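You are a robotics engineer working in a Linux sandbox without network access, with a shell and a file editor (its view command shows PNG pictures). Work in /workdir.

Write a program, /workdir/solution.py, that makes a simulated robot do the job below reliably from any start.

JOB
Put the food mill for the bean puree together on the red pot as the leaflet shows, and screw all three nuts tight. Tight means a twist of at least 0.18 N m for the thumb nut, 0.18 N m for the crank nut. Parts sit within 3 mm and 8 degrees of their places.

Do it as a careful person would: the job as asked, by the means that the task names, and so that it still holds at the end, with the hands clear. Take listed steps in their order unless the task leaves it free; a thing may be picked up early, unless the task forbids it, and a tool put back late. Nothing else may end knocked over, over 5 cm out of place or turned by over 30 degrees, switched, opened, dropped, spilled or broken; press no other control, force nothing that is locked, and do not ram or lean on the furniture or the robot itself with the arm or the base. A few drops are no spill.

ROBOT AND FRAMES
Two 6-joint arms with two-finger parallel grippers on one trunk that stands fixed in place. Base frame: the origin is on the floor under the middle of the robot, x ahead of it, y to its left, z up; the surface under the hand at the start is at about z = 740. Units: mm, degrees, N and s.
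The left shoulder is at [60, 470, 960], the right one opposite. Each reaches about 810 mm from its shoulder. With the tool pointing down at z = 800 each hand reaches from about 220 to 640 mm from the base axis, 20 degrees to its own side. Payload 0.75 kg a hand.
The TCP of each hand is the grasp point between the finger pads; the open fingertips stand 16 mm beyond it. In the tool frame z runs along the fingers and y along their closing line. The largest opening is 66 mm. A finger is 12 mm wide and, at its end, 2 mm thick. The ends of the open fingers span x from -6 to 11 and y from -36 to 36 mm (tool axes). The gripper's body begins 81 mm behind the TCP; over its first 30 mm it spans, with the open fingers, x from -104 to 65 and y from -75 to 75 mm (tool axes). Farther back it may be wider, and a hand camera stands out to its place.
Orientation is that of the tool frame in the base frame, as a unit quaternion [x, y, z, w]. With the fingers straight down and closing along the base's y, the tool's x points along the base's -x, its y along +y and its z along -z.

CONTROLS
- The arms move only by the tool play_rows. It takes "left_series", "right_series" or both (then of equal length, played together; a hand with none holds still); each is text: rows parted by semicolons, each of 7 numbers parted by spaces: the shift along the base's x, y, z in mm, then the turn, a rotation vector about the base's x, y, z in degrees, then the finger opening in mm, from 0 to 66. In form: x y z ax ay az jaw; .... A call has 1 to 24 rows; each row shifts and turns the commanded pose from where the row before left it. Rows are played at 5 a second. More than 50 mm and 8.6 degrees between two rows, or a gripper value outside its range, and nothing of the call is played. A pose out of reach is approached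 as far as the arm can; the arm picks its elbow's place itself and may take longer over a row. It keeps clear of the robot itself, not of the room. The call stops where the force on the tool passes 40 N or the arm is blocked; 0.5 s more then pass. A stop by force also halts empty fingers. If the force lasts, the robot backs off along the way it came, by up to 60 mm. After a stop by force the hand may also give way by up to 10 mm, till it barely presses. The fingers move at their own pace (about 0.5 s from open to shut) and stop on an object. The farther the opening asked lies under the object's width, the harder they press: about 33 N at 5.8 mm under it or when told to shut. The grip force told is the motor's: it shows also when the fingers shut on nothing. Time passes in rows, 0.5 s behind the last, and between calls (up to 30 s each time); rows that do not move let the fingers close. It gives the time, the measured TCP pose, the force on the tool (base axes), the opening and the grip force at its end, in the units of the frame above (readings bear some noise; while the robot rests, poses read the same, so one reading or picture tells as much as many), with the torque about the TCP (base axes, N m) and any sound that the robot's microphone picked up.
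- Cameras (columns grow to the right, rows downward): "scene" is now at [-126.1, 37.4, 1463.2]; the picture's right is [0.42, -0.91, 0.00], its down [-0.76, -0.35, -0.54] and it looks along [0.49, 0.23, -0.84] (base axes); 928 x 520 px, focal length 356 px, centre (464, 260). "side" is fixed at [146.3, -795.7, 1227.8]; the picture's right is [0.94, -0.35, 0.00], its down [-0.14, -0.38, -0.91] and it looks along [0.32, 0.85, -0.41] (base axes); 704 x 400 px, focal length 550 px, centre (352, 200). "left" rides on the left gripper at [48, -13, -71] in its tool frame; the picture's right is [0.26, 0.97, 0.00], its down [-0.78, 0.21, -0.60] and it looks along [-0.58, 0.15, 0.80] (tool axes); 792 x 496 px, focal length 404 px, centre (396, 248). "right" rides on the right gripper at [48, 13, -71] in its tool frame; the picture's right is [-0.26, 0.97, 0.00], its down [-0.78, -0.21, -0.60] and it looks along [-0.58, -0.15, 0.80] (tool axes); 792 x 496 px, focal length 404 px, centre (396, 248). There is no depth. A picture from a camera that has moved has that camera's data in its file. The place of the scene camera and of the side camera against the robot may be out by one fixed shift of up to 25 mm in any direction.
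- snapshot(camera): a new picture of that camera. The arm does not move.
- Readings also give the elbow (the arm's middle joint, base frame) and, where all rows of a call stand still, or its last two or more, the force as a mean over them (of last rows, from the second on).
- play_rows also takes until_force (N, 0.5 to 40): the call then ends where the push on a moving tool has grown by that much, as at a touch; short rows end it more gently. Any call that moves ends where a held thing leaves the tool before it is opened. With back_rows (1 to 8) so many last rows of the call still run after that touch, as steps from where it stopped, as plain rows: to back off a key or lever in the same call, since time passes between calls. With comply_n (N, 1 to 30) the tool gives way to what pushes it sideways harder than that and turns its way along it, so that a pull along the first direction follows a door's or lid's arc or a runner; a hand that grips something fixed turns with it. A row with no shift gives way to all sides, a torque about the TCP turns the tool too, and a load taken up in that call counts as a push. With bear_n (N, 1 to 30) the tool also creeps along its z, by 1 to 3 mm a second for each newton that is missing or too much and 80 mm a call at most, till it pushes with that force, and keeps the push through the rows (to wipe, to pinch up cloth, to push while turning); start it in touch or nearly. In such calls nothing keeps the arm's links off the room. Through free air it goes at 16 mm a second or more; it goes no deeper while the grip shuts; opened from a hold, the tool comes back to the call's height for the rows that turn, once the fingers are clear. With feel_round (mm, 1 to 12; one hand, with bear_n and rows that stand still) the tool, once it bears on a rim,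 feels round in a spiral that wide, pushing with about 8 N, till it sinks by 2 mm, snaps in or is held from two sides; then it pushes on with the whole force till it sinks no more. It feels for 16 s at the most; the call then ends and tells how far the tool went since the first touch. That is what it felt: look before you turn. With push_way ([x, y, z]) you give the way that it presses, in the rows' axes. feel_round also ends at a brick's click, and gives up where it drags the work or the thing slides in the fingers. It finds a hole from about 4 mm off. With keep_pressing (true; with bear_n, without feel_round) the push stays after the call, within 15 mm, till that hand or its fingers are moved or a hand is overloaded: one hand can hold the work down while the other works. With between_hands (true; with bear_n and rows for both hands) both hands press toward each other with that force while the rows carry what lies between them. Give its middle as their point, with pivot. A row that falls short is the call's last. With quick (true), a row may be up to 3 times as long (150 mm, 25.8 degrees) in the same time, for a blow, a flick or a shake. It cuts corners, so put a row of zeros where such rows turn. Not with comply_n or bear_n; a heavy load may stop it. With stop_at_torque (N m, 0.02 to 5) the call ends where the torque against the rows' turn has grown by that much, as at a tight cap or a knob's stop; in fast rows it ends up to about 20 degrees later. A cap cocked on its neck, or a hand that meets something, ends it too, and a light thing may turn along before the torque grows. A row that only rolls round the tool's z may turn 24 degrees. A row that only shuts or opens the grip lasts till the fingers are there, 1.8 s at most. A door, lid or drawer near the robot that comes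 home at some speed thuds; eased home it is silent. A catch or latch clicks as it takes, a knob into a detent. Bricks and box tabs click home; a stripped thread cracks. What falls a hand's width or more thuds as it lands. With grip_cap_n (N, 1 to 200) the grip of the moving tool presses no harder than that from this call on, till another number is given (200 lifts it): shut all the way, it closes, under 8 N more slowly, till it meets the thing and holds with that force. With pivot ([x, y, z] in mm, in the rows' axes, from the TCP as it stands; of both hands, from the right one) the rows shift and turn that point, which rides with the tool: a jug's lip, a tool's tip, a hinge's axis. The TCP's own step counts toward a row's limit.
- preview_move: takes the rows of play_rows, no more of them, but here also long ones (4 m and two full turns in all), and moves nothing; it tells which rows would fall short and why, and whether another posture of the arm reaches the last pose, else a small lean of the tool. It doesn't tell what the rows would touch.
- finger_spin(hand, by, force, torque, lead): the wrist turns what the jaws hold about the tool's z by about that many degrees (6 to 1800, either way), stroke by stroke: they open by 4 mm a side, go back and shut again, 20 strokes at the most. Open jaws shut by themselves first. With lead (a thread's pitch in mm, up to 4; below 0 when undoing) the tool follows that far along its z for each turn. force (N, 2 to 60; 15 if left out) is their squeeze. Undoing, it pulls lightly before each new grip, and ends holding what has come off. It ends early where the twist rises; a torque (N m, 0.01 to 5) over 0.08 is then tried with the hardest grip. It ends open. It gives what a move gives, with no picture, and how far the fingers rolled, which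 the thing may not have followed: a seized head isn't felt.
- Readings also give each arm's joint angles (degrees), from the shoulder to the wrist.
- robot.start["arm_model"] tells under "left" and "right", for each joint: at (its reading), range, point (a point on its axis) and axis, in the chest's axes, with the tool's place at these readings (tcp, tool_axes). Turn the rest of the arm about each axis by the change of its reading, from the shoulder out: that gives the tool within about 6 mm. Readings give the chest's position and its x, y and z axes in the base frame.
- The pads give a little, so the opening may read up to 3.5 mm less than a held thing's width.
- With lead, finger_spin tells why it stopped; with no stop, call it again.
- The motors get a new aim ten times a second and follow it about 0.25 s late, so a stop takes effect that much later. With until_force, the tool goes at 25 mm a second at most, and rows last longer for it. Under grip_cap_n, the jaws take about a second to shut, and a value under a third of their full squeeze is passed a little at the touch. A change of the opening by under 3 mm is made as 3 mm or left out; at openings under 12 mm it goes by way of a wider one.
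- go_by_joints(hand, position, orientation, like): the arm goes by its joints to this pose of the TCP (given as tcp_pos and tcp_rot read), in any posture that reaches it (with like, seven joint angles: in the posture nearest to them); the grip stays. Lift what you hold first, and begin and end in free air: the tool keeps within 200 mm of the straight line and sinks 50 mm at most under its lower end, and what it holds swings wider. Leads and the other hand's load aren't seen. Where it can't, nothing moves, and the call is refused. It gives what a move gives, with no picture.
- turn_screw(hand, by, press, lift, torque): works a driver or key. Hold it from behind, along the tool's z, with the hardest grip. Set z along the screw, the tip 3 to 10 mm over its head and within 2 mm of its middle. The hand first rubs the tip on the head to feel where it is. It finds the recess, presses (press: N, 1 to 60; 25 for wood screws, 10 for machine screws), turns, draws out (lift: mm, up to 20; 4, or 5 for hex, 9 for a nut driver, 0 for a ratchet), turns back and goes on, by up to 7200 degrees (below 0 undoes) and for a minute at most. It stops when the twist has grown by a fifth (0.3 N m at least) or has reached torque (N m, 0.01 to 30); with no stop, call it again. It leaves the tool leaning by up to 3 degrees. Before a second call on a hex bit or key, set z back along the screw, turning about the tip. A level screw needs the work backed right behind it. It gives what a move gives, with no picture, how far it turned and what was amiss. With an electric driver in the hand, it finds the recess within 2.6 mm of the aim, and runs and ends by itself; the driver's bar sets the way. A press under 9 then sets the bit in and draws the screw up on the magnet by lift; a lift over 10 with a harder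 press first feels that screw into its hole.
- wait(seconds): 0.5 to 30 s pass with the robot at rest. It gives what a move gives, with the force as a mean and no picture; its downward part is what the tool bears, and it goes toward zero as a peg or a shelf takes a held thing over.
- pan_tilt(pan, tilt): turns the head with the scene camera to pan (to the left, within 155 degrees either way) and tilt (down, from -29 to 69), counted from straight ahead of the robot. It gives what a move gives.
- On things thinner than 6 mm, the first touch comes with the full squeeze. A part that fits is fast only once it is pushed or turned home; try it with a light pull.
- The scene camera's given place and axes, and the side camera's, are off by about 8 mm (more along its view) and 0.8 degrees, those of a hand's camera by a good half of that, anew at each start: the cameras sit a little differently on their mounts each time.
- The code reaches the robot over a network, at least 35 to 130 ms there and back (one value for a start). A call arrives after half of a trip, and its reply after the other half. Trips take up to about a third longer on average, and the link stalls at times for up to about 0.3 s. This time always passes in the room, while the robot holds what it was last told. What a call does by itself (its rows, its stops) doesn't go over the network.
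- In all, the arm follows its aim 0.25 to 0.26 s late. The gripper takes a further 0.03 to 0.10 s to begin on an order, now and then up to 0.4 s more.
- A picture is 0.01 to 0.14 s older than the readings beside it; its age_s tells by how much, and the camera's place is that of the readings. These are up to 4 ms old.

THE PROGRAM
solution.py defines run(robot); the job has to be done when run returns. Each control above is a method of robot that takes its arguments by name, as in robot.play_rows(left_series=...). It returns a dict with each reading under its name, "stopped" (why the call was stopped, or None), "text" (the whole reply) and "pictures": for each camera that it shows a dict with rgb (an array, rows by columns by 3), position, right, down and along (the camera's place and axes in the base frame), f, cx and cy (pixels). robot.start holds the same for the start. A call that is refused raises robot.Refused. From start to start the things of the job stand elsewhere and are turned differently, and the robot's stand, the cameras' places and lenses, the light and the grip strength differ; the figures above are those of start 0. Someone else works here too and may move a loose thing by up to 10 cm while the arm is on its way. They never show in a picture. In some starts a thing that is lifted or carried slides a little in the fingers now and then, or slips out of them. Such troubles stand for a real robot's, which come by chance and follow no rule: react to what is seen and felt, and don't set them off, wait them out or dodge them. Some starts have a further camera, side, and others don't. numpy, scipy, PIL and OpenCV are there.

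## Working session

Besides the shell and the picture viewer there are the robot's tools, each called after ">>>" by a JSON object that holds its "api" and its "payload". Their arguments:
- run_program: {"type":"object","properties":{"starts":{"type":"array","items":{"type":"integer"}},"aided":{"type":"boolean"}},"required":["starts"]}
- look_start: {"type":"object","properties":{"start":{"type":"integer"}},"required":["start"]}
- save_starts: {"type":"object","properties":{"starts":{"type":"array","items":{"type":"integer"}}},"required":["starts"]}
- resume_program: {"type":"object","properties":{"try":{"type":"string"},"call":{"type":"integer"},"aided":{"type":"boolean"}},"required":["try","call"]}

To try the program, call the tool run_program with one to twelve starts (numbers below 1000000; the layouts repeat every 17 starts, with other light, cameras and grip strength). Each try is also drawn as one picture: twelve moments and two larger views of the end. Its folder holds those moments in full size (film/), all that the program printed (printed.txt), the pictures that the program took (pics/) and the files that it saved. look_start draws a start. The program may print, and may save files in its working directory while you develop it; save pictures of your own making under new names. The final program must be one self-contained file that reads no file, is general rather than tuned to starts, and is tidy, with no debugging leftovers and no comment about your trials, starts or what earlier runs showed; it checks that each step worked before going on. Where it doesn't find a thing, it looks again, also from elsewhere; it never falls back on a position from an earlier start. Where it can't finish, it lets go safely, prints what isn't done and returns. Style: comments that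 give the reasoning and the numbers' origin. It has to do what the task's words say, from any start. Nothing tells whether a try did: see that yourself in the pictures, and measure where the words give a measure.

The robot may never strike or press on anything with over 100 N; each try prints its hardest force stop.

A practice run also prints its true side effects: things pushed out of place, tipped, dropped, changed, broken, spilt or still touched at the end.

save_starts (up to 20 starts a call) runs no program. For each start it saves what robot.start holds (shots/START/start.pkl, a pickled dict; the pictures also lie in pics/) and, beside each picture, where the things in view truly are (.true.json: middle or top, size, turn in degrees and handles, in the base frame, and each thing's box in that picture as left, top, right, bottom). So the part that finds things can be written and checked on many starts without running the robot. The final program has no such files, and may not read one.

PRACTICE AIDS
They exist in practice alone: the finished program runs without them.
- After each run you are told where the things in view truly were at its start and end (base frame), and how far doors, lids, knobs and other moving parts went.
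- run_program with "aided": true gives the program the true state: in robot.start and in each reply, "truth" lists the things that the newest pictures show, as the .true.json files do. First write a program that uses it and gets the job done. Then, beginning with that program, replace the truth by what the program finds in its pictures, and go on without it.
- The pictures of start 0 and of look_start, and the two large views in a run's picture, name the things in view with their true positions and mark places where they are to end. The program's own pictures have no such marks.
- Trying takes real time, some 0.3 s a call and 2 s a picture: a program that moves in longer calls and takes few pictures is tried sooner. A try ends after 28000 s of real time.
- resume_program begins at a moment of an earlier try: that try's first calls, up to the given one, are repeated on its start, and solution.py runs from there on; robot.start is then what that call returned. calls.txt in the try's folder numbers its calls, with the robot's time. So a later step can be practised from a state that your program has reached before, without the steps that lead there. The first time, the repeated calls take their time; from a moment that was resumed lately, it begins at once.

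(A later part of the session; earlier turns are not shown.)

>>> {"api": "resume_program", "payload": {"try": "runs/013_start9", "call": 252, "aided": true}}

```text
start 9: the program ran to its end; ended at 709 s after 154 calls; force stops 0; side effects: none; picture: runs/017_start9/film.png
truly, at the start (base frame, mm): enamel pot middle [457.0, 260.0, 782.0], turned -81.0 degrees; mill bowl middle [479.0, 578.0, 790.0], turned -96.0 degrees; sieve disc middle [463.0, -131.0, 749.0], turned -153.0 degrees; mill paddle middle [263.0, -229.0, 792.0], turned -138.0 degrees; spacer bush middle [597.0, -37.0, 761.0], turned 63.0 degrees; bridge bar middle [271.0, 548.0, 745.0], turned 100.0 degrees; crank middle [395.0, 58.0, 763.0], turned 146.0 degrees; thumb nut middle [278.0, 72.0, 749.0], turned -92.0 degrees; thumb nut middle [289.0, 8.0, 749.0], turned 93.0 degrees; crank nut middle [279.0, -60.0, 751.0], turned -77.0 degrees; leaflet middle [732.0, 331.0, 873.0], turned -87.0 degrees
truly, at the end (base frame, mm): enamel pot middle [457.0, 260.0, 782.0], turned -81.0 degrees; mill bowl middle [457.0, 259.0, 817.0], turned 100.0 degrees; sieve disc middle [457.0, 257.0, 779.0], turned -49.0 degrees; mill paddle middle [458.0, 258.0, 825.0], turned 101.0 degrees; spacer bush middle [458.0, 258.0, 824.0], turned 131.0 degrees; bridge bar middle [457.0, 258.0, 850.0], turned 100.0 degrees; crank middle [395.0, 58.0, 763.0], turned 146.0 degrees; thumb nut middle [437.0, 370.0, 864.0], turned -156.0 degrees; thumb nut middle [289.0, 8.0, 749.0], turned 93.0 degrees; crank nut middle [279.0, -60.0, 751.0], turned -77.0 degrees; pan rack middle [330.0, -704.0, 796.0], turned -90.0 degrees; rice pan middle [312.0, -514.0, 761.0], turned -90.0 degrees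; leaflet middle [732.0, 331.0, 873.0], turned -87.0 degrees; bean pan middle [510.0, -498.0, 761.0], turned -90.0 degrees; small inner pot middle [560.0, -704.0, 810.0], turned -90.0 degrees
3s] step lag 0.5  [ 0.64 -0.9   4.25] lean 0.4 q5 80.1 tq 0.12 F [-0.3, -0.9, 5.4] w 24.1 
[386 694s] step lag 0.6  [ 0.54 -0.75  4.25] lean 0.4 q5 83.0 tq 0.04 F [-4.0, 0.6, 0.9] w 24.1 
[387 694s] step lag 0.8  [ 1.19 -0.65  4.15] lean 0.2 q5 85.8 tq 0.21 F [-2.9, -0.9, 3.7] w 23.7 
[388 695s] step lag 1.1  [ 1.06 -0.59  4.25] lean 0.3 q5 88.5 tq 0.31 F [-4.9, 0.5, 1.5] w 23.7 
[389 696s] step lag 1.1  [ 1.06 -0.59  4.25] lean 0.3 q5 91.4 tq 0.32 F [-4.6, -0.9, 0.8] w 23.7 
[390 697s] step lag 1.1  [ 1.04 -0.46  4.25] lean 0.4 q5 94.5 tq 0.40 F [-3.0, 1.6, 1.3] w 23.7 
      truth mill bowl [457.0, 259.0, 817.0] yaw 100.0 tilt 0 [767.0, 867.0] {}
      truth thumb nut [438.0, 370.0, 864.0] yaw 177.0 tilt 0 [855.0, 874.0] {}
      truth thumb nut [289.0, 8.0, 749.0] yaw 93.0 tilt 0 [740.0, 759.0] {}
[392 698s] open  [ 0.94 -0.66  4.15] lean 0.4 q5 95.2 tq 0.03 F [-1.9, 0.4, 1.6] w 49.6 
      truth mill bowl [457.0, 259.0, 817.0] yaw 100.0 tilt 0 [767.0, 867.0] {}
      truth thumb nut [438.0, 370.0, 864.0] yaw 177.0 tilt 0 [855.0, 874.0] {}
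      truth thumb nut [289.0, 8.0, 749.0] yaw 93.0 tilt 0 [740.0, 759.0] {}
[394 699s] nut True [433.58 369.68 854.86]
[395 701s] shut  [ 0.74 -1.11  3.41] lean 0.1 q5 54.6 tq 0.03 F [0.5, -1.2, 0.4] w 24.1 
[396 702s] step lag -0.8  [ 0.64 -1.21  3.31] lean 0.1 q5 52.5 tq -0.31 F [-0.6, 0.2, 1.8] w 24.1 
[397 703s] step lag -1.0  [ 0.62 -1.24  3.32] lean 0.2 q5 49.6 tq -0.28 F [0.0, 0.5, 1.2] w 24.1 
[398 703s] step lag -0.9  [ 0.62 -1.23  3.42] lean 0.2 q5 46.5 tq -0.22 F [2.0, 0.0, 1.1] w 24.1 
[399 704s] step lag -0.7  [ 0.63 -1.13  3.42] lean 0.2 q5 43.3 tq -0.19 F [-0.2, 0.1, 0.9] w 24.1 
[400 705s] step lag -0.8  [ 0.63 -1.12  3.42] lean 0.1 q5 40.4 tq -0.22 F [1.2, -0.3, 1.8] w 24.1 
[401 706s] step lag -0.8  [ 0.73 -1.12  3.42] lean 0.1 q5 37.5 tq -0.20 F [0.2, 0.2, 2.2] w 24.1 
[402 706s] step lag -0.8  [ 0.73 -1.11  3.42] lean 0.1 q5 34.4 tq -0.25 F [0.2, 0.5, 1.4] w 24.1 
[403 707s] step lag -0.4  [ 0.73 -1.01  3.42] lean 0.1 q5 31.0 tq -0.13 F [-1.5, 1.0, 2.4] w 24.1 
[404 708s] step lag -0.5  [ 0.73 -1.    3.42] lean 0.1 q5 28.1 tq -0.15 F [-0.9, 0.4, 1.0] w 24.1 
      truth mill bowl [457.0, 259.0, 817.0] yaw 100.0 tilt 0 [767.0, 867.0] {}
      truth thumb nut [437.0, 370.0, 864.0] yaw -156.0 tilt 0 [855.0, 874.0] {}
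      truth thumb nut [289.0, 8.0, 749.0] yaw 93.0 tilt 0 [740.0, 759.0] {}
[406 709s] open  [ 0.37 -0.19  3.43] lean 0.4 q5 27.7 tq 0.02 F [1.2, -0.2, 1.3] w 50.0 
[406 709s] end cpu 15
```

```bash
cd /workdir; grep -v "289.0, 8.0" runs/017_start9/printed.txt | sed -e 's/ tilt 0//; s/{}//; s/      truth//' | cut -c1-140 | tail -n +11
```

```text
[275 547s] back  [-1.16 -1.44 -0.52] lean 1.0 q5 -164.2 tq -0.09 F [-1.4, 0.6, 0.9] w 50.0 
 mill bowl [457.0, 258.0, 817.0] yaw 99.0 [767.0, 867.0] 
 thumb nut [440.0, 370.0, 870.0] yaw 90.0 [861.0, 880.0] 
[276 547s] nut True [436.41 369.58 860.32]
[277 549s] shut  [-0.68 -0.26 -0.21] lean 1.0 q5 -164.6 tq -0.12 F [-0.1, 0.0, 1.8] w 24.4 
[278 554s] fwd 1.19  [-0.97  0.35 -0.41] lean 0.7 q5 164.6 tq 0.09 F [2.3, 0.2, 4.5] w 24.1 
[280 559s] back  [-2.78 -1.07 -1.19] lean 1.1 q5 -164.6 tq -0.04 F [-1.0, -0.2, 0.8] w 50.0 
[281 560s] shut  [-1.81 -0.41 -1.2 ] lean 0.9 q5 -165.3 tq 0.01 F [-1.2, 0.0, 1.2] w 24.1 
[282 565s] fwd 2.11  [-2.91  0.34 -2.08] lean 0.8 q5 165.0 tq 0.10 F [0.4, 0.3, 2.5] w 24.1 
[284 570s] back  [-2.71 -0.72 -2.18] lean 1.0 q5 -164.7 tq -0.05 F [0.3, -0.1, 0.5] w 50.0 
 mill bowl [456.0, 259.0, 817.0] yaw 100.0 [767.0, 867.0] 
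 thumb nut [436.0, 370.0, 868.0] yaw 144.0 [859.0, 878.0] 
[285 570s] nut True [433.01 369.9  858.31]
[286 571s] shut  [ 1.06 -0.95 -0.16] lean 1.0 q5 -165.4 tq -0.12 F [1.3, 0.6, 1.9] w 24.1 
[287 576s] fwd 3.02  [ 0.7   0.18 -0.35] lean 0.9 q5 165.0 tq 0.13 F [1.3, 0.6, 2.0] w 23.7 
[289 581s] back  [ 1.24 -0.31 -0.35] lean 0.9 q5 -165.1 tq -0.04 F [2.0, -0.1, 0.0] w 50.0 
[290 582s] shut  [ 1.07 -0.52 -0.36] lean 0.9 q5 -165.4 tq -0.04 F [4.9, -1.5, 1.9] w 24.4 
[291 588s] fwd 3.94  [ 0.73  0.06 -0.85] lean 0.7 q5 164.9 tq 0.09 F [-0.4, 0.6, 0.2] w 24.1 
[293 593s] back  [ 0.83 -1.04 -0.75] lean 1.0 q5 -164.7 tq -0.04 F [3.5, -0.9, 0.5] w 50.0 
 mill bowl [455.0, 260.0, 817.0] yaw 101.0 [767.0, 867.0] 
 thumb nut [435.0, 371.0, 866.0] yaw -150.0 [857.0, 876.0] 
[294 593s] nut True [431.2  370.21 856.4 ]
[295 595s] recentre  [0.66 0.19 2.53] lean 0.4 q5 -166.6 tq -0.04 F [6.0, -1.7, -2.1] w 50.0 
[296 596s] shut  [0.45 0.06 2.63] lean 0.3 q5 -166.5 tq -0.05 F [8.4, -1.8, 0.5] w 24.8 
[297 600s] fwd 4.86  [-0.53  0.33  2.32] lean 0.4 q5 165.0 tq 0.07 F [0.5, 0.8, 0.7] w 24.8 
[299 605s] back  [-2.95 -1.44  2.74] lean 0.1 q5 -165.1 tq -0.08 F [0.1, 0.2, -3.1] w 49.6 
[300 606s] shut  [-2.22  0.17  2.93] lean 0.1 q5 -165.4 tq -0.09 F [0.0, 0.6, -1.0] w 24.8 
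[301 610s] fwd 5.40  [-1.17 -0.88  2.41] lean 0.6 q5 26.2 tq 0.10 F [4.4, -1.5, 0.9] w 24.8 
[302 613s] slow 5.79  [-2.46 -0.8   2.32] lean 0.4 q5 166.6 tq 0.07 F [-1.8, 0.1, 0.0] w 24.8 
[304 618s] back  [-2.75 -1.03  3.12] lean 0.3 q5 -164.8 tq -0.09 F [1.0, 0.0, -1.8] w 50.0 
 mill bowl [456.0, 259.0, 817.0] yaw 102.0 [767.0, 867.0] 
 thumb nut [433.0, 370.0, 865.0] yaw -92.0 [855.0, 874.0] 
[305 618s] nut True [429.93 369.19 855.1 ]
[306 620s] shut  [-1.16  0.19  4.52] lean 0.3 q5 -165.4 tq -0.07 F [3.4, -0.5, -0.3] w 24.4 
[307 625s] slow 6.00 ft hand): the torque grew by the amount  [-1.37  0.55  4.62] lean 0.3 q5 -87.9 tq -0.13 F [-1.5, 0.7, 0.7] w 24.4 
[308 626s] open  [-1.37  0.45  4.62] lean 0.3 q5 -88.3 tq -0.02 F [-1.3, 0.0, -0.1] w 50.3 
 mill bowl [456.0, 259.0, 817.0] yaw 102.0 [767.0, 867.0] 
 thumb nut [432.0, 369.0, 864.0] yaw -172.0 [855.0, 874.0] 
[310 628s] nut True [428.77 369.14 854.35]
[311 629s] recentre  [1.32 0.16 4.76] lean 0.7 q5 53.9 tq -0.02 F [5.1, 0.0, 0.1] w 50.3 
[312 630s] recentre  [ 0.19 -2.65  3.61] lean 0.7 q5 54.7 tq 0.03 F [-5.8, 1.5, -0.5] w 50.3 
[313 632s] shut  [ 0.51 -2.52  3.71] lean 0.6 q5 54.6 tq -0.04 F [-5.4, 2.3, 0.1] w 24.4 
[314 633s] step lag 0.8  [ 0.51 -2.52  3.81] lean 0.6 q5 56.9 tq 0.24 F [-3.9, 0.0, 0.5] w 24.4 
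[315 634s] step lag 0.5  [ 0.5  -2.53  3.81] lean 0.6 q5 60.1 tq 0.30 F [-3.3, 0.6, -0.2] w 24.4 
[316 634s] step lag 0.6  [ 0.49 -2.43  3.71] lean 0.6 q5 63.0 tq 0.36 F [-6.1, 1.4, 1.3] w 24.4 
[317 635s] step lag 0.8  [ 1.39 -2.54  3.61] lean 0.7 q5 65.8 tq 0.38 F [-5.4, 2.0, -0.3] w 24.4 
[318 636s] step lag 1.3  [ 1.51 -2.51  3.51] lean 0.6 q5 68.4 tq 0.46 F [-3.8, 0.4, 1.7] w 24.4 
 mill bowl [456.0, 259.0, 817.0] yaw 101.0 [767.0, 867.0] 
 thumb nut [433.0, 370.0, 864.0] yaw 174.0 [855.0, 874.0] 
[320 638s] open  [ 1.61 -2.42  3.51] lean 0.6 q5 68.7 tq 0.00 F [0.3, -1.0, 0.0] w 50.3 
 mill bowl [455.0, 259.0, 817.0] yaw 101.0 [767.0, 867.0] 
 thumb nut [433.0, 370.0, 864.0] yaw 174.0 [855.0, 874.0] 
[322 638s] nut True [429.74 369.14 853.81]
[323 640s] recentre  [ 1.12 -0.66  5.26] lean 0.1 q5 54.9 tq -0.03 F [-4.8, 2.5, -0.2] w 50.3 
[324 641s] shut  [ 0.85 -0.65  5.37] lean 0.4 q5 55.0 tq -0.10 F [-6.5, 1.1, -0.2] w 24.4 
[325 642s] step lag -1.0  [ 0.98 -1.76  5.27] lean 0.3 q5 53.0 tq -0.43 F [-5.7, 1.5, 0.1] w 24.4 
[326 643s] step lag -0.8  [ 0.88 -1.75  5.26] lean 0.3 q5 49.8 tq -0.34 F [-4.8, 1.4, 0.3] w 24.4 
[327 643s] step lag -1.0  [ 0.88 -1.75  5.26] lean 0.3 q5 47.0 tq -0.37 F [-3.3, 2.3, 0.1] w 24.4 
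[328 644s] step lag -1.0  [ 0.86 -1.73  5.27] lean 0.4 q5 44.0 tq -0.31 F [-2.2, 1.0, 0.4] w 24.4 
[329 645s] step lag -0.2  [ 1.06 -1.72  5.27] lean 0.4 q5 40.2 tq -0.24 F [1.2, 0.1, 1.0] w 24.4 
[330 646s] step lag -0.8  [ 1.09 -1.64  5.36] lean 0.3 q5 37.8 tq -0.22 F [-3.0, 1.4, 0.8] w 24.4 
[331 646s] step lag -0.6  [ 1.19 -1.63  5.27] lean 0.3 q5 34.6 tq -0.17 F [1.9, 0.6, 1.3] w 24.4 
[332 647s] step lag -0.7  [ 1.18 -1.57  5.37] lean 0.3 q5 31.7 tq -0.20 F [-3.6, 1.4, 0.4] w 24.4 
[333 648s] step lag -0.3  [ 1.28 -1.56  5.37] lean 0.3 q5 28.3 tq -0.13 F [1.5, 0.4, 2.2] w 24.4 
 mill bowl [457.0, 259.0, 817.0] yaw 102.0 [767.0, 867.0] 
 thumb nut [434.0, 369.0, 864.0] yaw -160.0 [855.0, 874.0] 
[335 649s] open  [ 3.11 -1.87  5.64] lean 0.2 q5 28.1 tq -0.11 F [1.2, 0.0, -0.1] w 50.3 
 mill bowl [457.0, 259.0, 817.0] yaw 102.0 [767.0, 867.0] 
 thumb nut [434.0, 369.0, 864.0] yaw -160.0 [855.0, 874.0] 
[337 650s] nut True [429.86 369.36 854.57]
[338 652s] shut  [ 0.97 -1.78  4.6 ] lean 0.3 q5 53.7 tq -0.08 F [-0.7, 0.9, 0.5] w 24.8 
[339 653s] press  [ 1.39 -1.72  3.96] lean 0.6 q5 53.5 tq 0.05 F [-1.5, 0.2, 18.8] w 24.8 
[340 654s] step lag 0.3  [ 1.53 -1.97  4.07] lean 0.5 q5 56.2 tq 0.22 F [-7.4, 1.9, 16.9] w 24.8 
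[341 655s] step lag 0.9  [ 1.54 -1.89  3.97] lean 0.4 q5 58.7 tq 0.23 F [-4.7, 0.6, 17.1] w 24.8 
[342 656s] step lag 0.5  [ 1.64 -2.06  3.77] lean 0.5 q5 62.1 tq 0.25 F [-4.1, 0.5, 16.9] w 24.8 
[343 656s] step lag 0.2  [ 1.31 -2.14  2.98] lean 0.4 q5 65.3 tq 0.14 F [-7.3, 2.2, 15.7] w 24.8 
[344 657s] step lag 0.5  [ 1.21 -2.1   2.48] lean 0.3 q5 68.0 tq 0.22 F [-3.3, 0.0, 14.0] w 24.4 
[345 658s] step lag 0.3  [ 1.1  -2.3   2.09] lean 0.3 q5 71.3 tq 0.11 F [-2.3, 0.2, 13.0] w 24.4 
[346 659s] step lag -0.1  [ 1.18 -2.74  1.49] lean 0.3 q5 74.6 tq 0.11 F [-3.6, 1.2, 14.3] w 24.1 
[347 659s] step lag 0.2  [ 1.08 -2.94  1.29] lean 0.3 q5 77.4 tq 0.18 F [-4.3, -0.1, 12.2] w 24.1 
[348 660s] step lag 0.7  [ 0.97 -2.95  1.2 ] lean 0.3 q5 79.8 tq 0.28 F [-5.3, 0.9, 12.9] w 24.1 
[349 661s] step lag 0.1  [ 0.97 -2.9   1.1 ] lean 0.2 q5 83.4 tq 0.23 F [-4.4, 0.9, 12.0] w 24.1 
[350 662s] step lag 0.4  [ 0.97 -2.91  1.1 ] lean 0.2 q5 86.1 tq 0.24 F [-4.9, 0.3, 13.1] w 24.1 
[351 662s] step lag 0.4  [ 0.97 -2.92  1.1 ] lean 0.3 q5 89.2 tq 0.32 F [-3.5, 0.8, 11.7] w 24.1 
[352 663s] step lag 0.4  [ 0.86 -2.73  0.9 ] lean 0.3 q5 92.2 tq 0.35 F [-3.1, -0.7, 12.2] w 24.1 
[353 664s] step lag 0.4  [ 1.18 -2.57  0.9 ] lean 0.4 q5 95.1 tq 0.40 F [-1.7, -1.6, 12.5] w 24.1 
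 mill bowl [456.0, 258.0, 817.0] yaw 101.0 [767.0, 867.0] 
 thumb nut [435.0, 369.0, 864.0] yaw 177.0 [855.0, 874.0] 
[355 666s] open  [ 1.08 -2.57  1.09] lean 0.4 q5 95.3 tq 0.05 F [-1.7, 0.4, -0.4] w 50.0 
 mill bowl [456.0, 258.0, 817.0] yaw 101.0 [767.0, 867.0] 
 thumb nut [435.0, 369.0, 864.0] yaw 177.0 [855.0, 874.0] 
[358 668s] nut True [431.51 369.17 854.37]
[359 670s] recentre  [ 1.56 -1.27  7.04] lean 0.7 q5 54.1 tq -0.04 F [-6.8, 2.1, -0.4] w 50.0 
[360 671s] shut  [ 1.61 -1.33  7.16] lean 0.6 q5 53.9 tq -0.09 F [-7.5, 2.1, -0.7] w 24.4 
[361 672s] step lag -0.9  [ 1.49 -1.65  7.16] lean 0.5 q5 51.9 tq -0.34 F [-7.1, 2.8, -0.6] w 24.4 
[362 672s] step lag -1.2  [ 1.49 -1.64  7.16] lean 0.6 q5 49.1 tq -0.33 F [-7.1, 2.7, 1.4] w 24.4 
[363 673s] step lag -1.2  [ 1.59 -1.63  7.16] lean 0.6 q5 46.1 tq -0.27 F [-8.8, 4.0, 2.5] w 24.4 
[364 674s] step lag -1.1  [ 1.67 -1.56  7.16] lean 0.5 q5 43.1 tq -0.23 F [-7.5, 2.7, 1.4] w 24.4 
[365 675s] step lag -1.2  [ 1.77 -1.55  7.16] lean 0.5 q5 40.1 tq -0.23 F [-5.7, 2.0, 1.3] w 24.4 
[366 676s] step lag -1.0  [ 1.9  -1.55  7.16] lean 0.5 q5 36.9 tq -0.20 F [-5.1, 2.2, 1.3] w 24.4 
[367 676s] step lag -1.0  [ 1.85 -1.47  7.17] lean 0.4 q5 34.0 tq -0.23 F [-5.3, 2.7, 1.4] w 24.4 
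[368 677s] step lag -1.0  [ 1.97 -1.41  7.16] lean 0.4 q5 31.0 tq -0.19 F [-4.6, 3.0, 2.1] w 24.4 
[369 678s] step lag -0.8  [ 2.81 -1.18  7.06] lean 0.5 q5 27.8 tq -0.11 F [-0.5, 1.8, 4.5] w 24.4 
 mill bowl [457.0, 258.0, 817.0] yaw 101.0 [767.0, 867.0] 
 thumb nut [437.0, 369.0, 864.0] yaw -156.0 [855.0, 874.0] 
[371 680s] open  [ 2.71 -1.08  7.16] lean 0.5 q5 27.7 tq 0.00 F [-2.1, 0.1, -0.7] w 50.3 
 mill bowl [457.0, 258.0, 817.0] yaw 101.0 [767.0, 867.0] 
 thumb nut [437.0, 369.0, 864.0] yaw -156.0 [855.0, 874.0] 
[373 681s] nut True [432.71 369.55 854.93]
[374 683s] recentre  [ 0.45 -2.97  4.53] lean 0.1 q5 54.2 tq 0.08 F [-3.6, 0.7, 0.9] w 50.3 
[375 684s] recentre  [-0.21 -2.19  4.14] lean 0.3 q5 53.6 tq -0.05 F [-1.3, 0.2, 1.3] w 50.3 
[376 686s] shut  [-0.55 -1.61  4.15] lean 0.4 q5 53.6 tq -0.08 F [-5.3, 0.9, -0.1] w 24.8 
[377 686s] step lag 0.9  [-0.34 -1.58  4.15] lean 0.4 q5 55.7 tq 0.15 F [-0.2, 0.3, 5.4] w 24.8 
[378 687s] step lag 0.6  [-0.55 -1.61  4.15] lean 0.4 q5 59.0 tq 0.13 F [-4.7, 1.2, 0.3] w 24.8 
[379 688s] step lag 0.6  [-0.23 -1.64  4.15] lean 0.3 q5 62.0 tq 0.18 F [-0.9, 0.2, 3.9] w 24.8 
[380 689s] step lag 0.6  [-0.37 -1.65  4.15] lean 0.5 q5 65.0 tq 0.16 F [-4.9, 0.9, 1.2] w 24.8 
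[381 689s] step lag 0.7  [-0.27 -1.65  4.15] lean 0.5 q5 67.9 tq 0.21 F [-1.0, -0.3, 2.7] w 24.8 
[382 690s] step lag 0.7  [-0.18 -1.56  4.15] lean 0.5 q5 70.9 tq 0.20 F [-3.7, 0.5, 1.0] w 24.8 
[383 691s] step lag 0.8  [ 0.04 -1.04  4.05] lean 0.4 q5 73.8 tq 0.22 F [-4.9, 0.4, 2.1] w 24.8 
[384 692s] step lag 0.5  [-0.   -0.84  4.16] lean 0.6 q5 77.0 tq 0.17 F [-3.3, 1.0, 1.4] w 24.4 
[385 693s] step lag 0.5  [ 0.64 -0.9   4.25] lean 0.4 q5 80.1 tq 0.12 F [-0.3, -0.9, 5.4] w 24.1 
[386 694s] step lag 0.6  [ 0.54 -0.75  4.25] lean 0.4 q5 83.0 tq 0.04 F [-4.0, 0.6, 0.9] w 24.1 
[387 694s] step lag 0.8  [ 1.19 -0.65  4.15] lean 0.2 q5 85.8 tq 0.21 F [-2.9, -0.9, 3.7] w 23.7 
[388 695s] step lag 1.1  [ 1.06 -0.59  4.25] lean 0.3 q5 88.5 tq 0.31 F [-4.9, 0.5, 1.5] w 23.7 
[389 696s] step lag 1.1  [ 1.06 -0.59  4.25] lean 0.3 q5 91.4 tq 0.32 F [-4.6, -0.9, 0.8] w 23.7 
[390 697s] step lag 1.1  [ 1.04 -0.46  4.25] lean 0.4 q5 94.5 tq 0.40 F [-3.0, 1.6, 1.3] w 23.7 
 mill bowl [457.0, 259.0, 817.0] yaw 100.0 [767.0, 867.0] 
 thumb nut [438.0, 370.0, 864.0] yaw 177.0 [855.0, 874.0] 
[392 698s] open  [ 0.94 -0.66  4.15] lean 0.4 q5 95.2 tq 0.03 F [-1.9, 0.4, 1.6] w 49.6 
 mill bowl [457.0, 259.0, 817.0] yaw 100.0 [767.0, 867.0] 
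 thumb nut [438.0, 370.0, 864.0] yaw 177.0 [855.0, 874.0] 
[394 699s] nut True [433.58 369.68 854.86]
[395 701s] shut  [ 0.74 -1.11  3.41] lean 0.1 q5 54.6 tq 0.03 F [0.5, -1.2, 0.4] w 24.1 
[396 702s] step lag -0.8  [ 0.64 -1.21  3.31] lean 0.1 q5 52.5 tq -0.31 F [-0.6, 0.2, 1.8] w 24.1 
[397 703s] step lag -1.0  [ 0.62 -1.24  3.32] lean 0.2 q5 49.6 tq -0.28 F [0.0, 0.5, 1.2] w 24.1 
[398 703s] step lag -0.9  [ 0.62 -1.23  3.42] lean 0.2 q5 46.5 tq -0.22 F [2.0, 0.0, 1.1] w 24.1 
[399 704s] step lag -0.7  [ 0.63 -1.13  3.42] lean 0.2 q5 43.3 tq -0.19 F [-0.2, 0.1, 0.9] w 24.1 
[400 705s] step lag -0.8  [ 0.63 -1.12  3.42] lean 0.1 q5 40.4 tq -0.22 F [1.2, -0.3, 1.8] w 24.1 
[401 706s] step lag -0.8  [ 0.73 -1.12  3.42] lean 0.1 q5 37.5 tq -0.20 F [0.2, 0.2, 2.2] w 24.1 
[402 706s] step lag -0.8  [ 0.73 -1.11  3.42] lean 0.1 q5 34.4 tq -0.25 F [0.2, 0.5, 1.4] w 24.1 
[403 707s] step lag -0.4  [ 0.73 -1.01  3.42] lean 0.1 q5 31.0 tq -0.13 F [-1.5, 1.0, 2.4] w 24.1 
[404 708s] step lag -0.5  [ 0.73 -1.    3.42] lean 0.1 q5 28.1 tq -0.15 F [-0.9, 0.4, 1.0] w 24.1 
 mill bowl [457.0, 259.0, 817.0] yaw 100.0 [767.0, 867.0] 
 thumb nut [437.0, 370.0, 864.0] yaw -156.0 [855.0, 874.0] 
[406 709s] open  [ 0.37 -0.19  3.43] lean 0.4 q5 27.7 tq 0.02 F [1.2, -0.2, 1.3] w 50.0 
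[406 709s] end cpu 15
```

```bash
cd /workdir && ls -la . src dev && wc -l src/*.py dev/*.py && cat build.py
```

```text
.:
total 112
drwxr-xr-x  8 agent agent  4096 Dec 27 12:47 .
drwxr-xr-x 22 root  root   4096 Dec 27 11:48 ..
-rw-r--r--  1 agent agent   315 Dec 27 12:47 build.py
drwxr-xr-x  2 agent agent  4096 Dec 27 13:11 dev
drwxr-xr-x  2 agent agent  4096 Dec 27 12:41 pics
drwxr-xr-x 18 agent agent  4096 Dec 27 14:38 runs
drwxr-xr-x 36 agent agent  4096 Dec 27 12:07 shots
-rw-r--r--  1 agent agent 77270 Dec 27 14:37 solution.py
drwxr-xr-x  2 agent agent  4096 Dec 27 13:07 src
drwxr-xr-x  3 agent agent  4096 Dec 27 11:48 start0

dev:
total 88
drwxr-xr-x 2 agent agent 4096 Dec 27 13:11 .
drwxr-xr-x 8 agent agent 4096 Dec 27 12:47 ..
-rw-r--r-- 1 agent agent 3215 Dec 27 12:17 base0.py
-rw-r--r-- 1 agent agent 2397 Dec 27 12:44 dims.json
-rw-r--r-- 1 agent agent 4666 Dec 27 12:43 dims.py
-rw-r--r-- 1 agent agent 2091 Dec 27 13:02 fit0.py
-rw-r--r-- 1 agent agent 2998 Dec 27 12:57 fitdims.py
-rw-r--r-- 1 agent agent  830 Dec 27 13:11 fs.py
-rw-r--r-- 1 agent agent 4493 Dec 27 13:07 hooks.py
-rw-r--r-- 1 agent agent  638 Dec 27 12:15 kin0.py
-rw-r--r-- 1 agent agent  686 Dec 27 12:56 layouts.py
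-rw-r--r-- 1 agent agent 1404 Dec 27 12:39 lib.py
-rw-r--r-- 1 agent agent  649 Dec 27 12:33 lm.py
-rw-r--r-- 1 agent agent  622 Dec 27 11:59 mont.py
-rw-r--r-- 1 agent agent 1299 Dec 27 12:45 servo.py
-rw-r--r-- 1 agent agent 3909 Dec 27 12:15 sievecal.py
-rw-r--r-- 1 agent agent 1808 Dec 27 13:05 sim.py
-rw-r--r-- 1 agent agent 3733 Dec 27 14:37 t1.py
-rw-r--r-- 1 agent agent  460 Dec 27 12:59 t_prev.py
-rw-r--r-- 1 agent agent 1004 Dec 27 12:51 t_servo.py

src:
total 92
drwxr-xr-x 2 agent agent  4096 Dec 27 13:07 .
drwxr-xr-x 8 agent agent  4096 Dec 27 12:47 ..
-rw-r--r-- 1 agent agent  2303 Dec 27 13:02 a_geometry.py
-rw-r--r-- 1 agent agent  5224 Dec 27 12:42 b_shapes.py
-rw-r--r-- 1 agent agent  7001 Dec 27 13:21 c_parts.py
-rw-r--r-- 1 agent agent  8707 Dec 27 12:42 d_vision.py
-rw-r--r-- 1 agent agent 11533 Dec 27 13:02 e_world.py
-rw-r--r-- 1 agent agent  8251 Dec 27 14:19 f_arm.py
-rw-r--r-- 1 agent agent  7833 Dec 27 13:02 h_plan.py
-rw-r--r-- 1 agent agent 10220 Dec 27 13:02 i_hands.py
-rw-r--r-- 1 agent agent  7972 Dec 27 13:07 j_mill.py
    93 src/a_geometry.py
   103 src/b_shapes.py
   143 src/c_parts.py
   163 src/d_vision.py
   232 src/e_world.py
   166 src/f_arm.py
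   164 src/h_plan.py
   209 src/i_hands.py
   158 src/j_mill.py
    52 dev/base0.py
    72 dev/dims.py
    31 dev/fit0.py
    47 dev/fitdims.py
    14 dev/fs.py
    81 dev/hooks.py
    13 dev/kin0.py
    17 dev/layouts.py
    22 dev/lib.py
     9 dev/lm.py
    14 dev/mont.py
    22 dev/servo.py
    65 dev/sievecal.py
    27 dev/sim.py
    72 dev/t1.py
     7 dev/t_prev.py
    20 dev/t_servo.py
  2016 total
import sys,glob
# build.py [extra files...]: concatenates src/ (and development extras) into solution.py
files=sorted(glob.glob('/workdir/src/[0a-z]_*.py'))+sys.argv[1:]
open('/workdir/solution.py','w').write(''.join(open(f).read() for f in files))
compile(open('/workdir/solution.py').read(),'solution.py','exec')
```

```bash
cd /workdir && cat src/a_geometry.py src/b_shapes.py src/c_parts.py
```

```text
import functools

import cv2
import numpy as np

RAD = np.pi / 180
UP = np.array([0., 0., 1.])


# ----------------------------------------------------------------------------------------
# Geometry. Poses are 4x4 matrices in mm; a small change of pose is a 6-vector (mm, degrees).
# ----------------------------------------------------------------------------------------

def norm(v):
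    return float(np.linalg.norm(v))


def wrap(angle, period=360.):
    return (angle + period / 2) % period - period / 2


def bearing(v):
    return float(np.degrees(np.arctan2(v[1], v[0])))


def heading(angle):
    return np.array([np.cos(angle * RAD), np.sin(angle * RAD), 0.])


def pose(place=(0, 0, 0), turn=(0, 0, 0)):
    """The pose at `place`, turned by the rotation vector `turn`."""
    T = np.eye(4)
    T[:3, :3] = cv2.Rodrigues(np.asarray(turn, float) * RAD)[0]
    T[:3, 3] = place
    return T


def upright(place, yaw=0.):
    return pose(place, (0, 0, yaw))


def inv(T):
    out = np.eye(4)
    out[:3, :3] = T[:3, :3].T
    out[:3, 3] = -T[:3, :3].T @ T[:3, 3]
    return out


def rotvec(R):
    """Rotation vector of a rotation matrix, exact also for tiny angles."""
    axis = np.array([R[2, 1] - R[1, 2], R[0, 2] - R[2, 0], R[1, 0] - R[0, 1]]) / 2
    sine, cosine = norm(axis), (np.trace(R) - 1) / 2
    if cosine < -0.9:
        return cv2.Rodrigues(np.ascontiguousarray(R))[0].ravel() / RAD
    return axis / max(sine, 1e-12) * np.arctan2(sine, cosine) / RAD


def nudged(T, change):
    """T after a change given in its own axes."""
    return T @ pose(change[:3], change[3:])


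def change_between(A, B):
    """The change, in A's axes, that leads from A to B."""
    D = inv(A) @ B
    return np.r_[D[:3, 3], rotvec(D[:3, :3])]


def blend(A, B, share):
    return nudged(A, share * change_between(A, B))


def shifted(T, shift):
    """T moved along the base's axes."""
    return pose(shift) @ T


def carried(T, points):
    return np.asarray(points, float) @ T[:3, :3].T + T[:3, 3]


def yaw_of(T):
    return bearing(T[:3, 0])


def lean_of(T):
    return float(np.degrees(np.arccos(np.clip(T[2, 2], -1, 1))))


def from_quaternion(place, q):
    q = np.asarray(q, float)
    sine = max(norm(q[:3]), 1e-12)
    return pose(place, q[:3] / sine * 2 * np.arctan2(sine, q[3]) / RAD)


# ----------------------------------------------------------------------------------------
# Models of the parts: their visible edges, and the surfaces that hide edges.
# ----------------------------------------------------------------------------------------

class Shape:
    """A part in its own frame: z up from its underside, on its axis or main hole."""

    def __init__(self, spacing):
        self.spacing = spacing                  # mm between the sampled edge points
        self.points, self.tangents, self.radii = np.zeros((0, 3)), np.zeros((0, 3)), np.zeros(0)
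        self.walls, self.cones, self.blocks = [], [], []

    def curve(self, points, rounded=0.):
        """A sharp edge along the points, or the axis of a tube or fillet of radius `rounded`."""
        points = np.asarray(points, float)
        for side in ((1, -1) if rounded else (0,)):
            self.points = np.vstack([self.points, (points[1:] + points[:-1]) / 2])
            self.tangents = np.vstack([self.tangents, np.diff(points, axis=0)])
            self.radii = np.r_[self.radii, np.full(len(points) - 1, side * rounded)]
        return self

    def steps(self, length, least=2):
        return max(least, int(round(length / self.spacing))) + 1

    def line(self, a, b, rounded=0.):
        return self.curve(np.linspace(a, b, self.steps(round(norm(np.subtract(a, b))))), rounded)

    def ring(self, radius, z, x=0., rounded=0.):
        angle = np.linspace(0, 2 * np.pi, self.steps(6.3 * round(radius), 14))
        radius = radius / np.cos(angle[1] / 2)  # the chords' middles then lie on the circle
        return self.curve(np.c_[x + radius * np.cos(angle), radius * np.sin(angle), z + 0 * angle],
                          rounded)

    def frame(self, x0, x1, half, z, rounded=0.):
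        corners = [(x0, -half, z), (x1, -half, z), (x1, half, z), (x0, half, z)]
        for i in range(4):
            self.line(corners[i - 1], corners[i], rounded)
        return self

    def turned(self, profile, rings=(), walls=(), x=0.):
        """A surface of revolution through the (radius, z) points of `profile`. Of these,
        `rings` make a circular edge, and the stretches that start at `walls` an outline."""
        for i, (a, b) in enumerate(zip(profile, profile[1:])):
            self.cones.append((x, *a, *b))
            if i in walls:
                self.walls.append(self.cones[-1])
        for i in rings:
            self.ring(*profile[i], x)
        return self

    def block(self, x0, x1, half, z0, z1):
        self.blocks.append(np.array([[x0, -half, z0], [x1, half, z1]], float))
        return self

    def edges(self, eye):
        """Points and directions of all edges and of the outlines as seen from `eye`."""
        aside = np.cross(self.tangents, eye - self.points)
        aside *= (self.radii / (np.linalg.norm(aside, axis=1) + 1e-9))[:, None]
        points, tangents = [self.points + aside], [self.tangents]
        for x, r0, z0, r1, z1 in self.walls:
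            slope = (r1 - r0) / (z1 - z0)
            offset = eye[:2] - (x, 0)
            cosine = (r0 + slope * (eye[2] - z0)) / max(norm(offset), 1e-6)
            if abs(cosine) >= 1:
                continue
            share = np.linspace(0.1, 0.9, self.steps(round(abs(z1 - z0)), 4))[:, None]
            for side in (1, -1):
                out = heading(bearing(offset) + side * np.arccos(cosine) / RAD)
                a, b = r0 * out + (x, 0, z0), r1 * out + (x, 0, z1)
                points.append(a + share * (b - a))
                tangents.append(0 * share + (b - a))
        tangents = np.vstack(tangents)
        return np.vstack(points), tangents / np.linalg.norm(tangents, axis=1)[:, None]

    def hides(self, points, eye):
        """Which of the points (in this frame) lie behind one of the surfaces."""
        ray = eye - points
        length = np.linalg.norm(ray, axis=1)
        start = 0.8 / length                    # a surface doesn't hide its own edge
        hidden = np.zeros(len(points), bool)
        with np.errstate(divide='ignore', invalid='ignore'):
            for x, r0, z0, r1, z1 in self.cones:
                p = points[:, :2] - (x, 0)
                if abs(z1 - z0) < 1e-6:
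                    t = (z0 - points[:, 2]) / ray[:, 2]
                    r = np.linalg.norm(p + t[:, None] * ray[:, :2], axis=1)
                    hidden |= (t > start) & (t < 1) & (r > min(r0, r1)) & (r < max(r0, r1))
                    continue
                slope = (r1 - r0) / (z1 - z0)
                r, dr = r0 + slope * (points[:, 2] - z0), slope * ray[:, 2]
                a = (ray[:, :2] ** 2).sum(1) - dr ** 2
                b = (p * ray[:, :2]).sum(1) - r * dr
                root = np.sqrt(b * b - a * ((p ** 2).sum(1) - r ** 2))
                for t in ((root - b) / a, (-root - b) / a):
                    z = points[:, 2] + t * ray[:, 2]
                    hidden |= (t > start) & (t < 1) & (z > min(z0, z1)) & (z < max(z0, z1))
            for box in self.blocks:
                t = (box[:, None] - points) / ray
                enter, leave = t.min(0).max(1), t.max(0).min(1)
                hidden |= (leave > np.maximum(enter, 0) + start) & (enter < 1)
        return hidden


# ----------------------------------------------------------------------------------------
# The parts. All sizes were measured by fitting these models to pictures from many sides.
# ----------------------------------------------------------------------------------------

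class Part:
    """`bodies` are upright rings (x, y, inner radius, outer radius, top) that enclose it.
    `period` is the turn after which it looks the same, 0 if it is round."""

    def __init__(self, name, shape, bodies, period=0, grips=()):
        self.name, self.shape, self.period, self.grips = name, shape, period, grips
        self.bodies = np.array(bodies, float)
        self.height = self.bodies[:, 4].max()


class Grip:
    """The fingertips reach down to `place` on the part and find it `width` thick. They close
    along the part's y axis if `square`, and otherwise at any angle."""

    def __init__(self, place, width, square=False, on_axis=False, for_fitting=True):
        self.place, self.width, self.square = np.array(place, float), width, square
        self.pad, self.for_fitting = PAD * (not on_axis, 1, 1), for_fitting
        self.opening = width + (16 if square and width > 20 else 24)


def pot_shape():
    shape = Shape(7.).turned([(0, 0), (84, 0), (95, 11), (94.8, 84), (92.3, 85), (90, 85),
                              (89, 5), (0, 5)], rings=(4,), walls=(2,)).ring(94, 84.2, rounded=.8)
    shape.spacing = 4.
    for y in (1, -1):
        shape.line((-16, y * 118, 70.3), (16, y * 118, 70.3), rounded=5)
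        for x in (1, -1):
            shape.line((x * 27.3, y * 97, 69), (x * 24.3, y * 112, 70.3), rounded=5)
    return shape


def bowl_shape():
    shape = Shape(7.).turned([(51.8, 2.8), (61.2, 2.8), (85.4, 60.9), (93.7, 60.9), (93.7, 77.5),
                              (96, 77.5), (96, 58.3), (87.3, 58.3), (64, 0)],
                             rings=(0, 1, 2, 4, 5, 6), walls=(5, 7))
    shape.spacing = 4.
    for x in (1, -1):
        shape.block(*sorted((x * 98, x * 147)), 11.2, 64.7, 76.2)
        for z in (75.5, 65.4):
            shape.line((x * 146.1, -10, z), (x * 146.1, 10, z), rounded=1.7)
            for y in (10.5, -10.5):
                shape.line((x * 100, y, z), (x * 145, y, z), rounded=1.7)
        shape.turned([(3.1, 77.2), (3.1, 99.3), (2.4, 100), (0, 100)], rings=(2,), walls=(0,),
                     x=x * STUD)
    return shape


def sieve_shape():
    return Shape(4.).turned([(59.5, 0), (59.5, 3.2), (5.9, 3.2), (5.9, 18), (4.7, 19), (0, 19)],
                            rings=(1, 4), walls=(2,))


def paddle_shape():
    """A blade that winds up by 22 mm, a hub, a round shaft, a square and a thread."""
    shape, share = Shape(4.), np.linspace(0, 1, 70)
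    blade = np.array([heading(1 + 333 * s) for s in share])
    rise = np.outer(1 + 21.9 * share, UP)
    shape.curve(56.2 * blade + rise)
    for end in (0, -1):
        shape.line(18 * blade[end] + rise[end], 54 * blade[end] + rise[end])
    shape.spacing = 3.
    shape.turned([(0, 0), (58, 0)]).turned([(14.5, 2), (14.5, 20), (14.5, 27.9), (13.3, 29.1), (6.3, 29.1), (6.3, 81.9),
                  (4.5, 81.9), (4.5, 90), (3.1, 90), (3.1, 103.4), (2.3, 104.1), (0, 104.1)],
                 rings=(5, 10), walls=(1, 4, 8)).ring(13.3, 27.9, rounded=1.2)
    for x, y in ((4.5, 4.5), (4.5, -4.5), (-4.5, 4.5), (-4.5, -4.5)):
        shape.line((x, y, 83), (x, y, 89))
    return shape.frame(-4.5, 4.5, 4.5, 90)


def bush_shape():
    return Shape(2.5).turned([(12.15, 0), (12.15, 41), (6.95, 41), (6.95, 0)], rings=(0, 1, 2),
                             walls=(0,))


def bar_shape():
    shape = Shape(5.).frame(-127.1, 127.1, 13.2, 10).block(-127, 127, 13.2, 0, 10)
    return shape.ring(7, 10).ring(3.65, 10, STUD).ring(3.65, 10, -STUD)


def crank_shape():
    shape = Shape(3.).frame(-14.1, 80.1, 12.1, 8.6).block(-14.1, 80.1, 12.1, 0, 8.6)
    shape.turned([(7.3, 8.6), (11.7, 16), (13.1, 38), (8, 46), (0, 46)], rings=(3,),
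                 walls=(0, 1), x=KNOB).ring(6.2, 38, KNOB, rounded=6.9)
    shape.spacing = 2.
    return shape.frame(-4.85, 4.85, 4.85, 8.6)


def nut_shape(radius, height):
    return Shape(2.).turned([(0, 0), (radius - .7, 0), (radius, 1), (radius, height - 1.7),
                             (radius - 1.7, height), (0, height)], rings=(1,), walls=(2,)).ring(
        radius - 2.4, height - 1.7, rounded=1.7)


def finger_shape(opening):
    """The sharp edges of both fingers near their tips, in the tool's frame."""
    shape = Shape(2.)
    for side in (1, -1):
        front, back, inner, outer, shoulder = (
            np.array([x, side * (y + opening / 2), z]) for x, y, z in (
                (7.8, 0, 16.2), (-1.8, 0, 16.2), (-17.2, 4.3, -26.6), (7.8, 2.5, 16.2),
                (13.5, 14.3, -11.3)))
        shape.curve(np.linspace(front, back, 8)[1:-1])
        shape.curve(np.linspace(back, inner, 20)[1:]).curve(np.linspace(outer, shoulder, 16)[1:])
    return shape


STUD, KNOB, FINGERTIP = 113.1, 66.8, 16.2
PAD = np.array([1.5, 0, 9])                     # the middle of what the pads hold, tool frame

POT = Part('pot', pot_shape(), [(0, 0, 88, 95, 85), (0, 0, 0, 89, 5)] + [
    (x, y, 0, 18, 76) for x in (-16, 16) for y in (-107, 107)], 180)
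BOWL = Part('mill bowl', bowl_shape(), [(0, 0, 93, 96, 78), (0, 0, 84, 96, 61), (0, 0, 72, 96, 45)]
            + [(s * x, 0, 0, 15, 78) for x in (108, 122, 136) for s in (1, -1)]
            + [(s * STUD, 0, 0, 5, 100) for s in (1, -1)], 180,
            [Grip((0, y, 64), 2.4, square=True) for y in (94.8, -94.8)])
SIEVE = Part('sieve disc', sieve_shape(), [(0, 0, 0, 60, 3), (0, 0, 0, 6, 19)], 0,
             [Grip((0, 0, 5.5), 12)])
PADDLE = Part('paddle', paddle_shape(), [(0, 0, 0, 57, 24), (0, 0, 0, 15, 29), (0, 0, 0, 7, 104)],
              360, [Grip((0, 0, 50), 12.5)])
BUSH = Part('spacer bush', bush_shape(), [(0, 0, 0, 12, 41)], 0, [Grip((0, 0, 19), 24)])
BAR = Part('bridge bar', bar_shape(), [(x, 0, 0, 16, 10) for x in np.linspace(-116, 116, 13)], 180,
           [Grip((0, 0, 2), 26, square=True)])
CRANK = Part('crank', crank_shape(), [(x, 0, 0, 15, 9) for x in (-3, 15, 33, 51, 69)]
             + [(KNOB, 0, 0, 13.5, 46)], 360,
             [Grip((28, 0, 2), 24, square=True), Grip((KNOB, 0, 20), 26, for_fitting=False)])
# The wrist will spin the nuts, so they are gripped right on its axis.
THUMB_NUT = Part('thumb nut', nut_shape(13.3, 18.7), [(0, 0, 0, 13.5, 19)], 0,
                 [Grip((0, 0, 3.5), 26, on_axis=True)])
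CRANK_NUT = Part('crank nut', nut_shape(14.3, 21.9), [(0, 0, 0, 14.5, 22)], 0,
                 [Grip((0, 0, 4.5), 28, on_axis=True)])

# Heights of the undersides above the table once the mill is together: the bowl's step lies on
# the pot's rim, and each further part on the one before.
BOWL_SEAT = 85 - 58.3
SEAT = {BOWL: BOWL_SEAT, SIEVE: BOWL_SEAT + 2.8, PADDLE: BOWL_SEAT + 6, BUSH: BOWL_SEAT + 35.1,
        BAR: BOWL_SEAT + 77.3, THUMB_NUT: BOWL_SEAT + 87.3, CRANK: BOWL_SEAT + 87.9,
        CRANK_NUT: BOWL_SEAT + 96.5}
```

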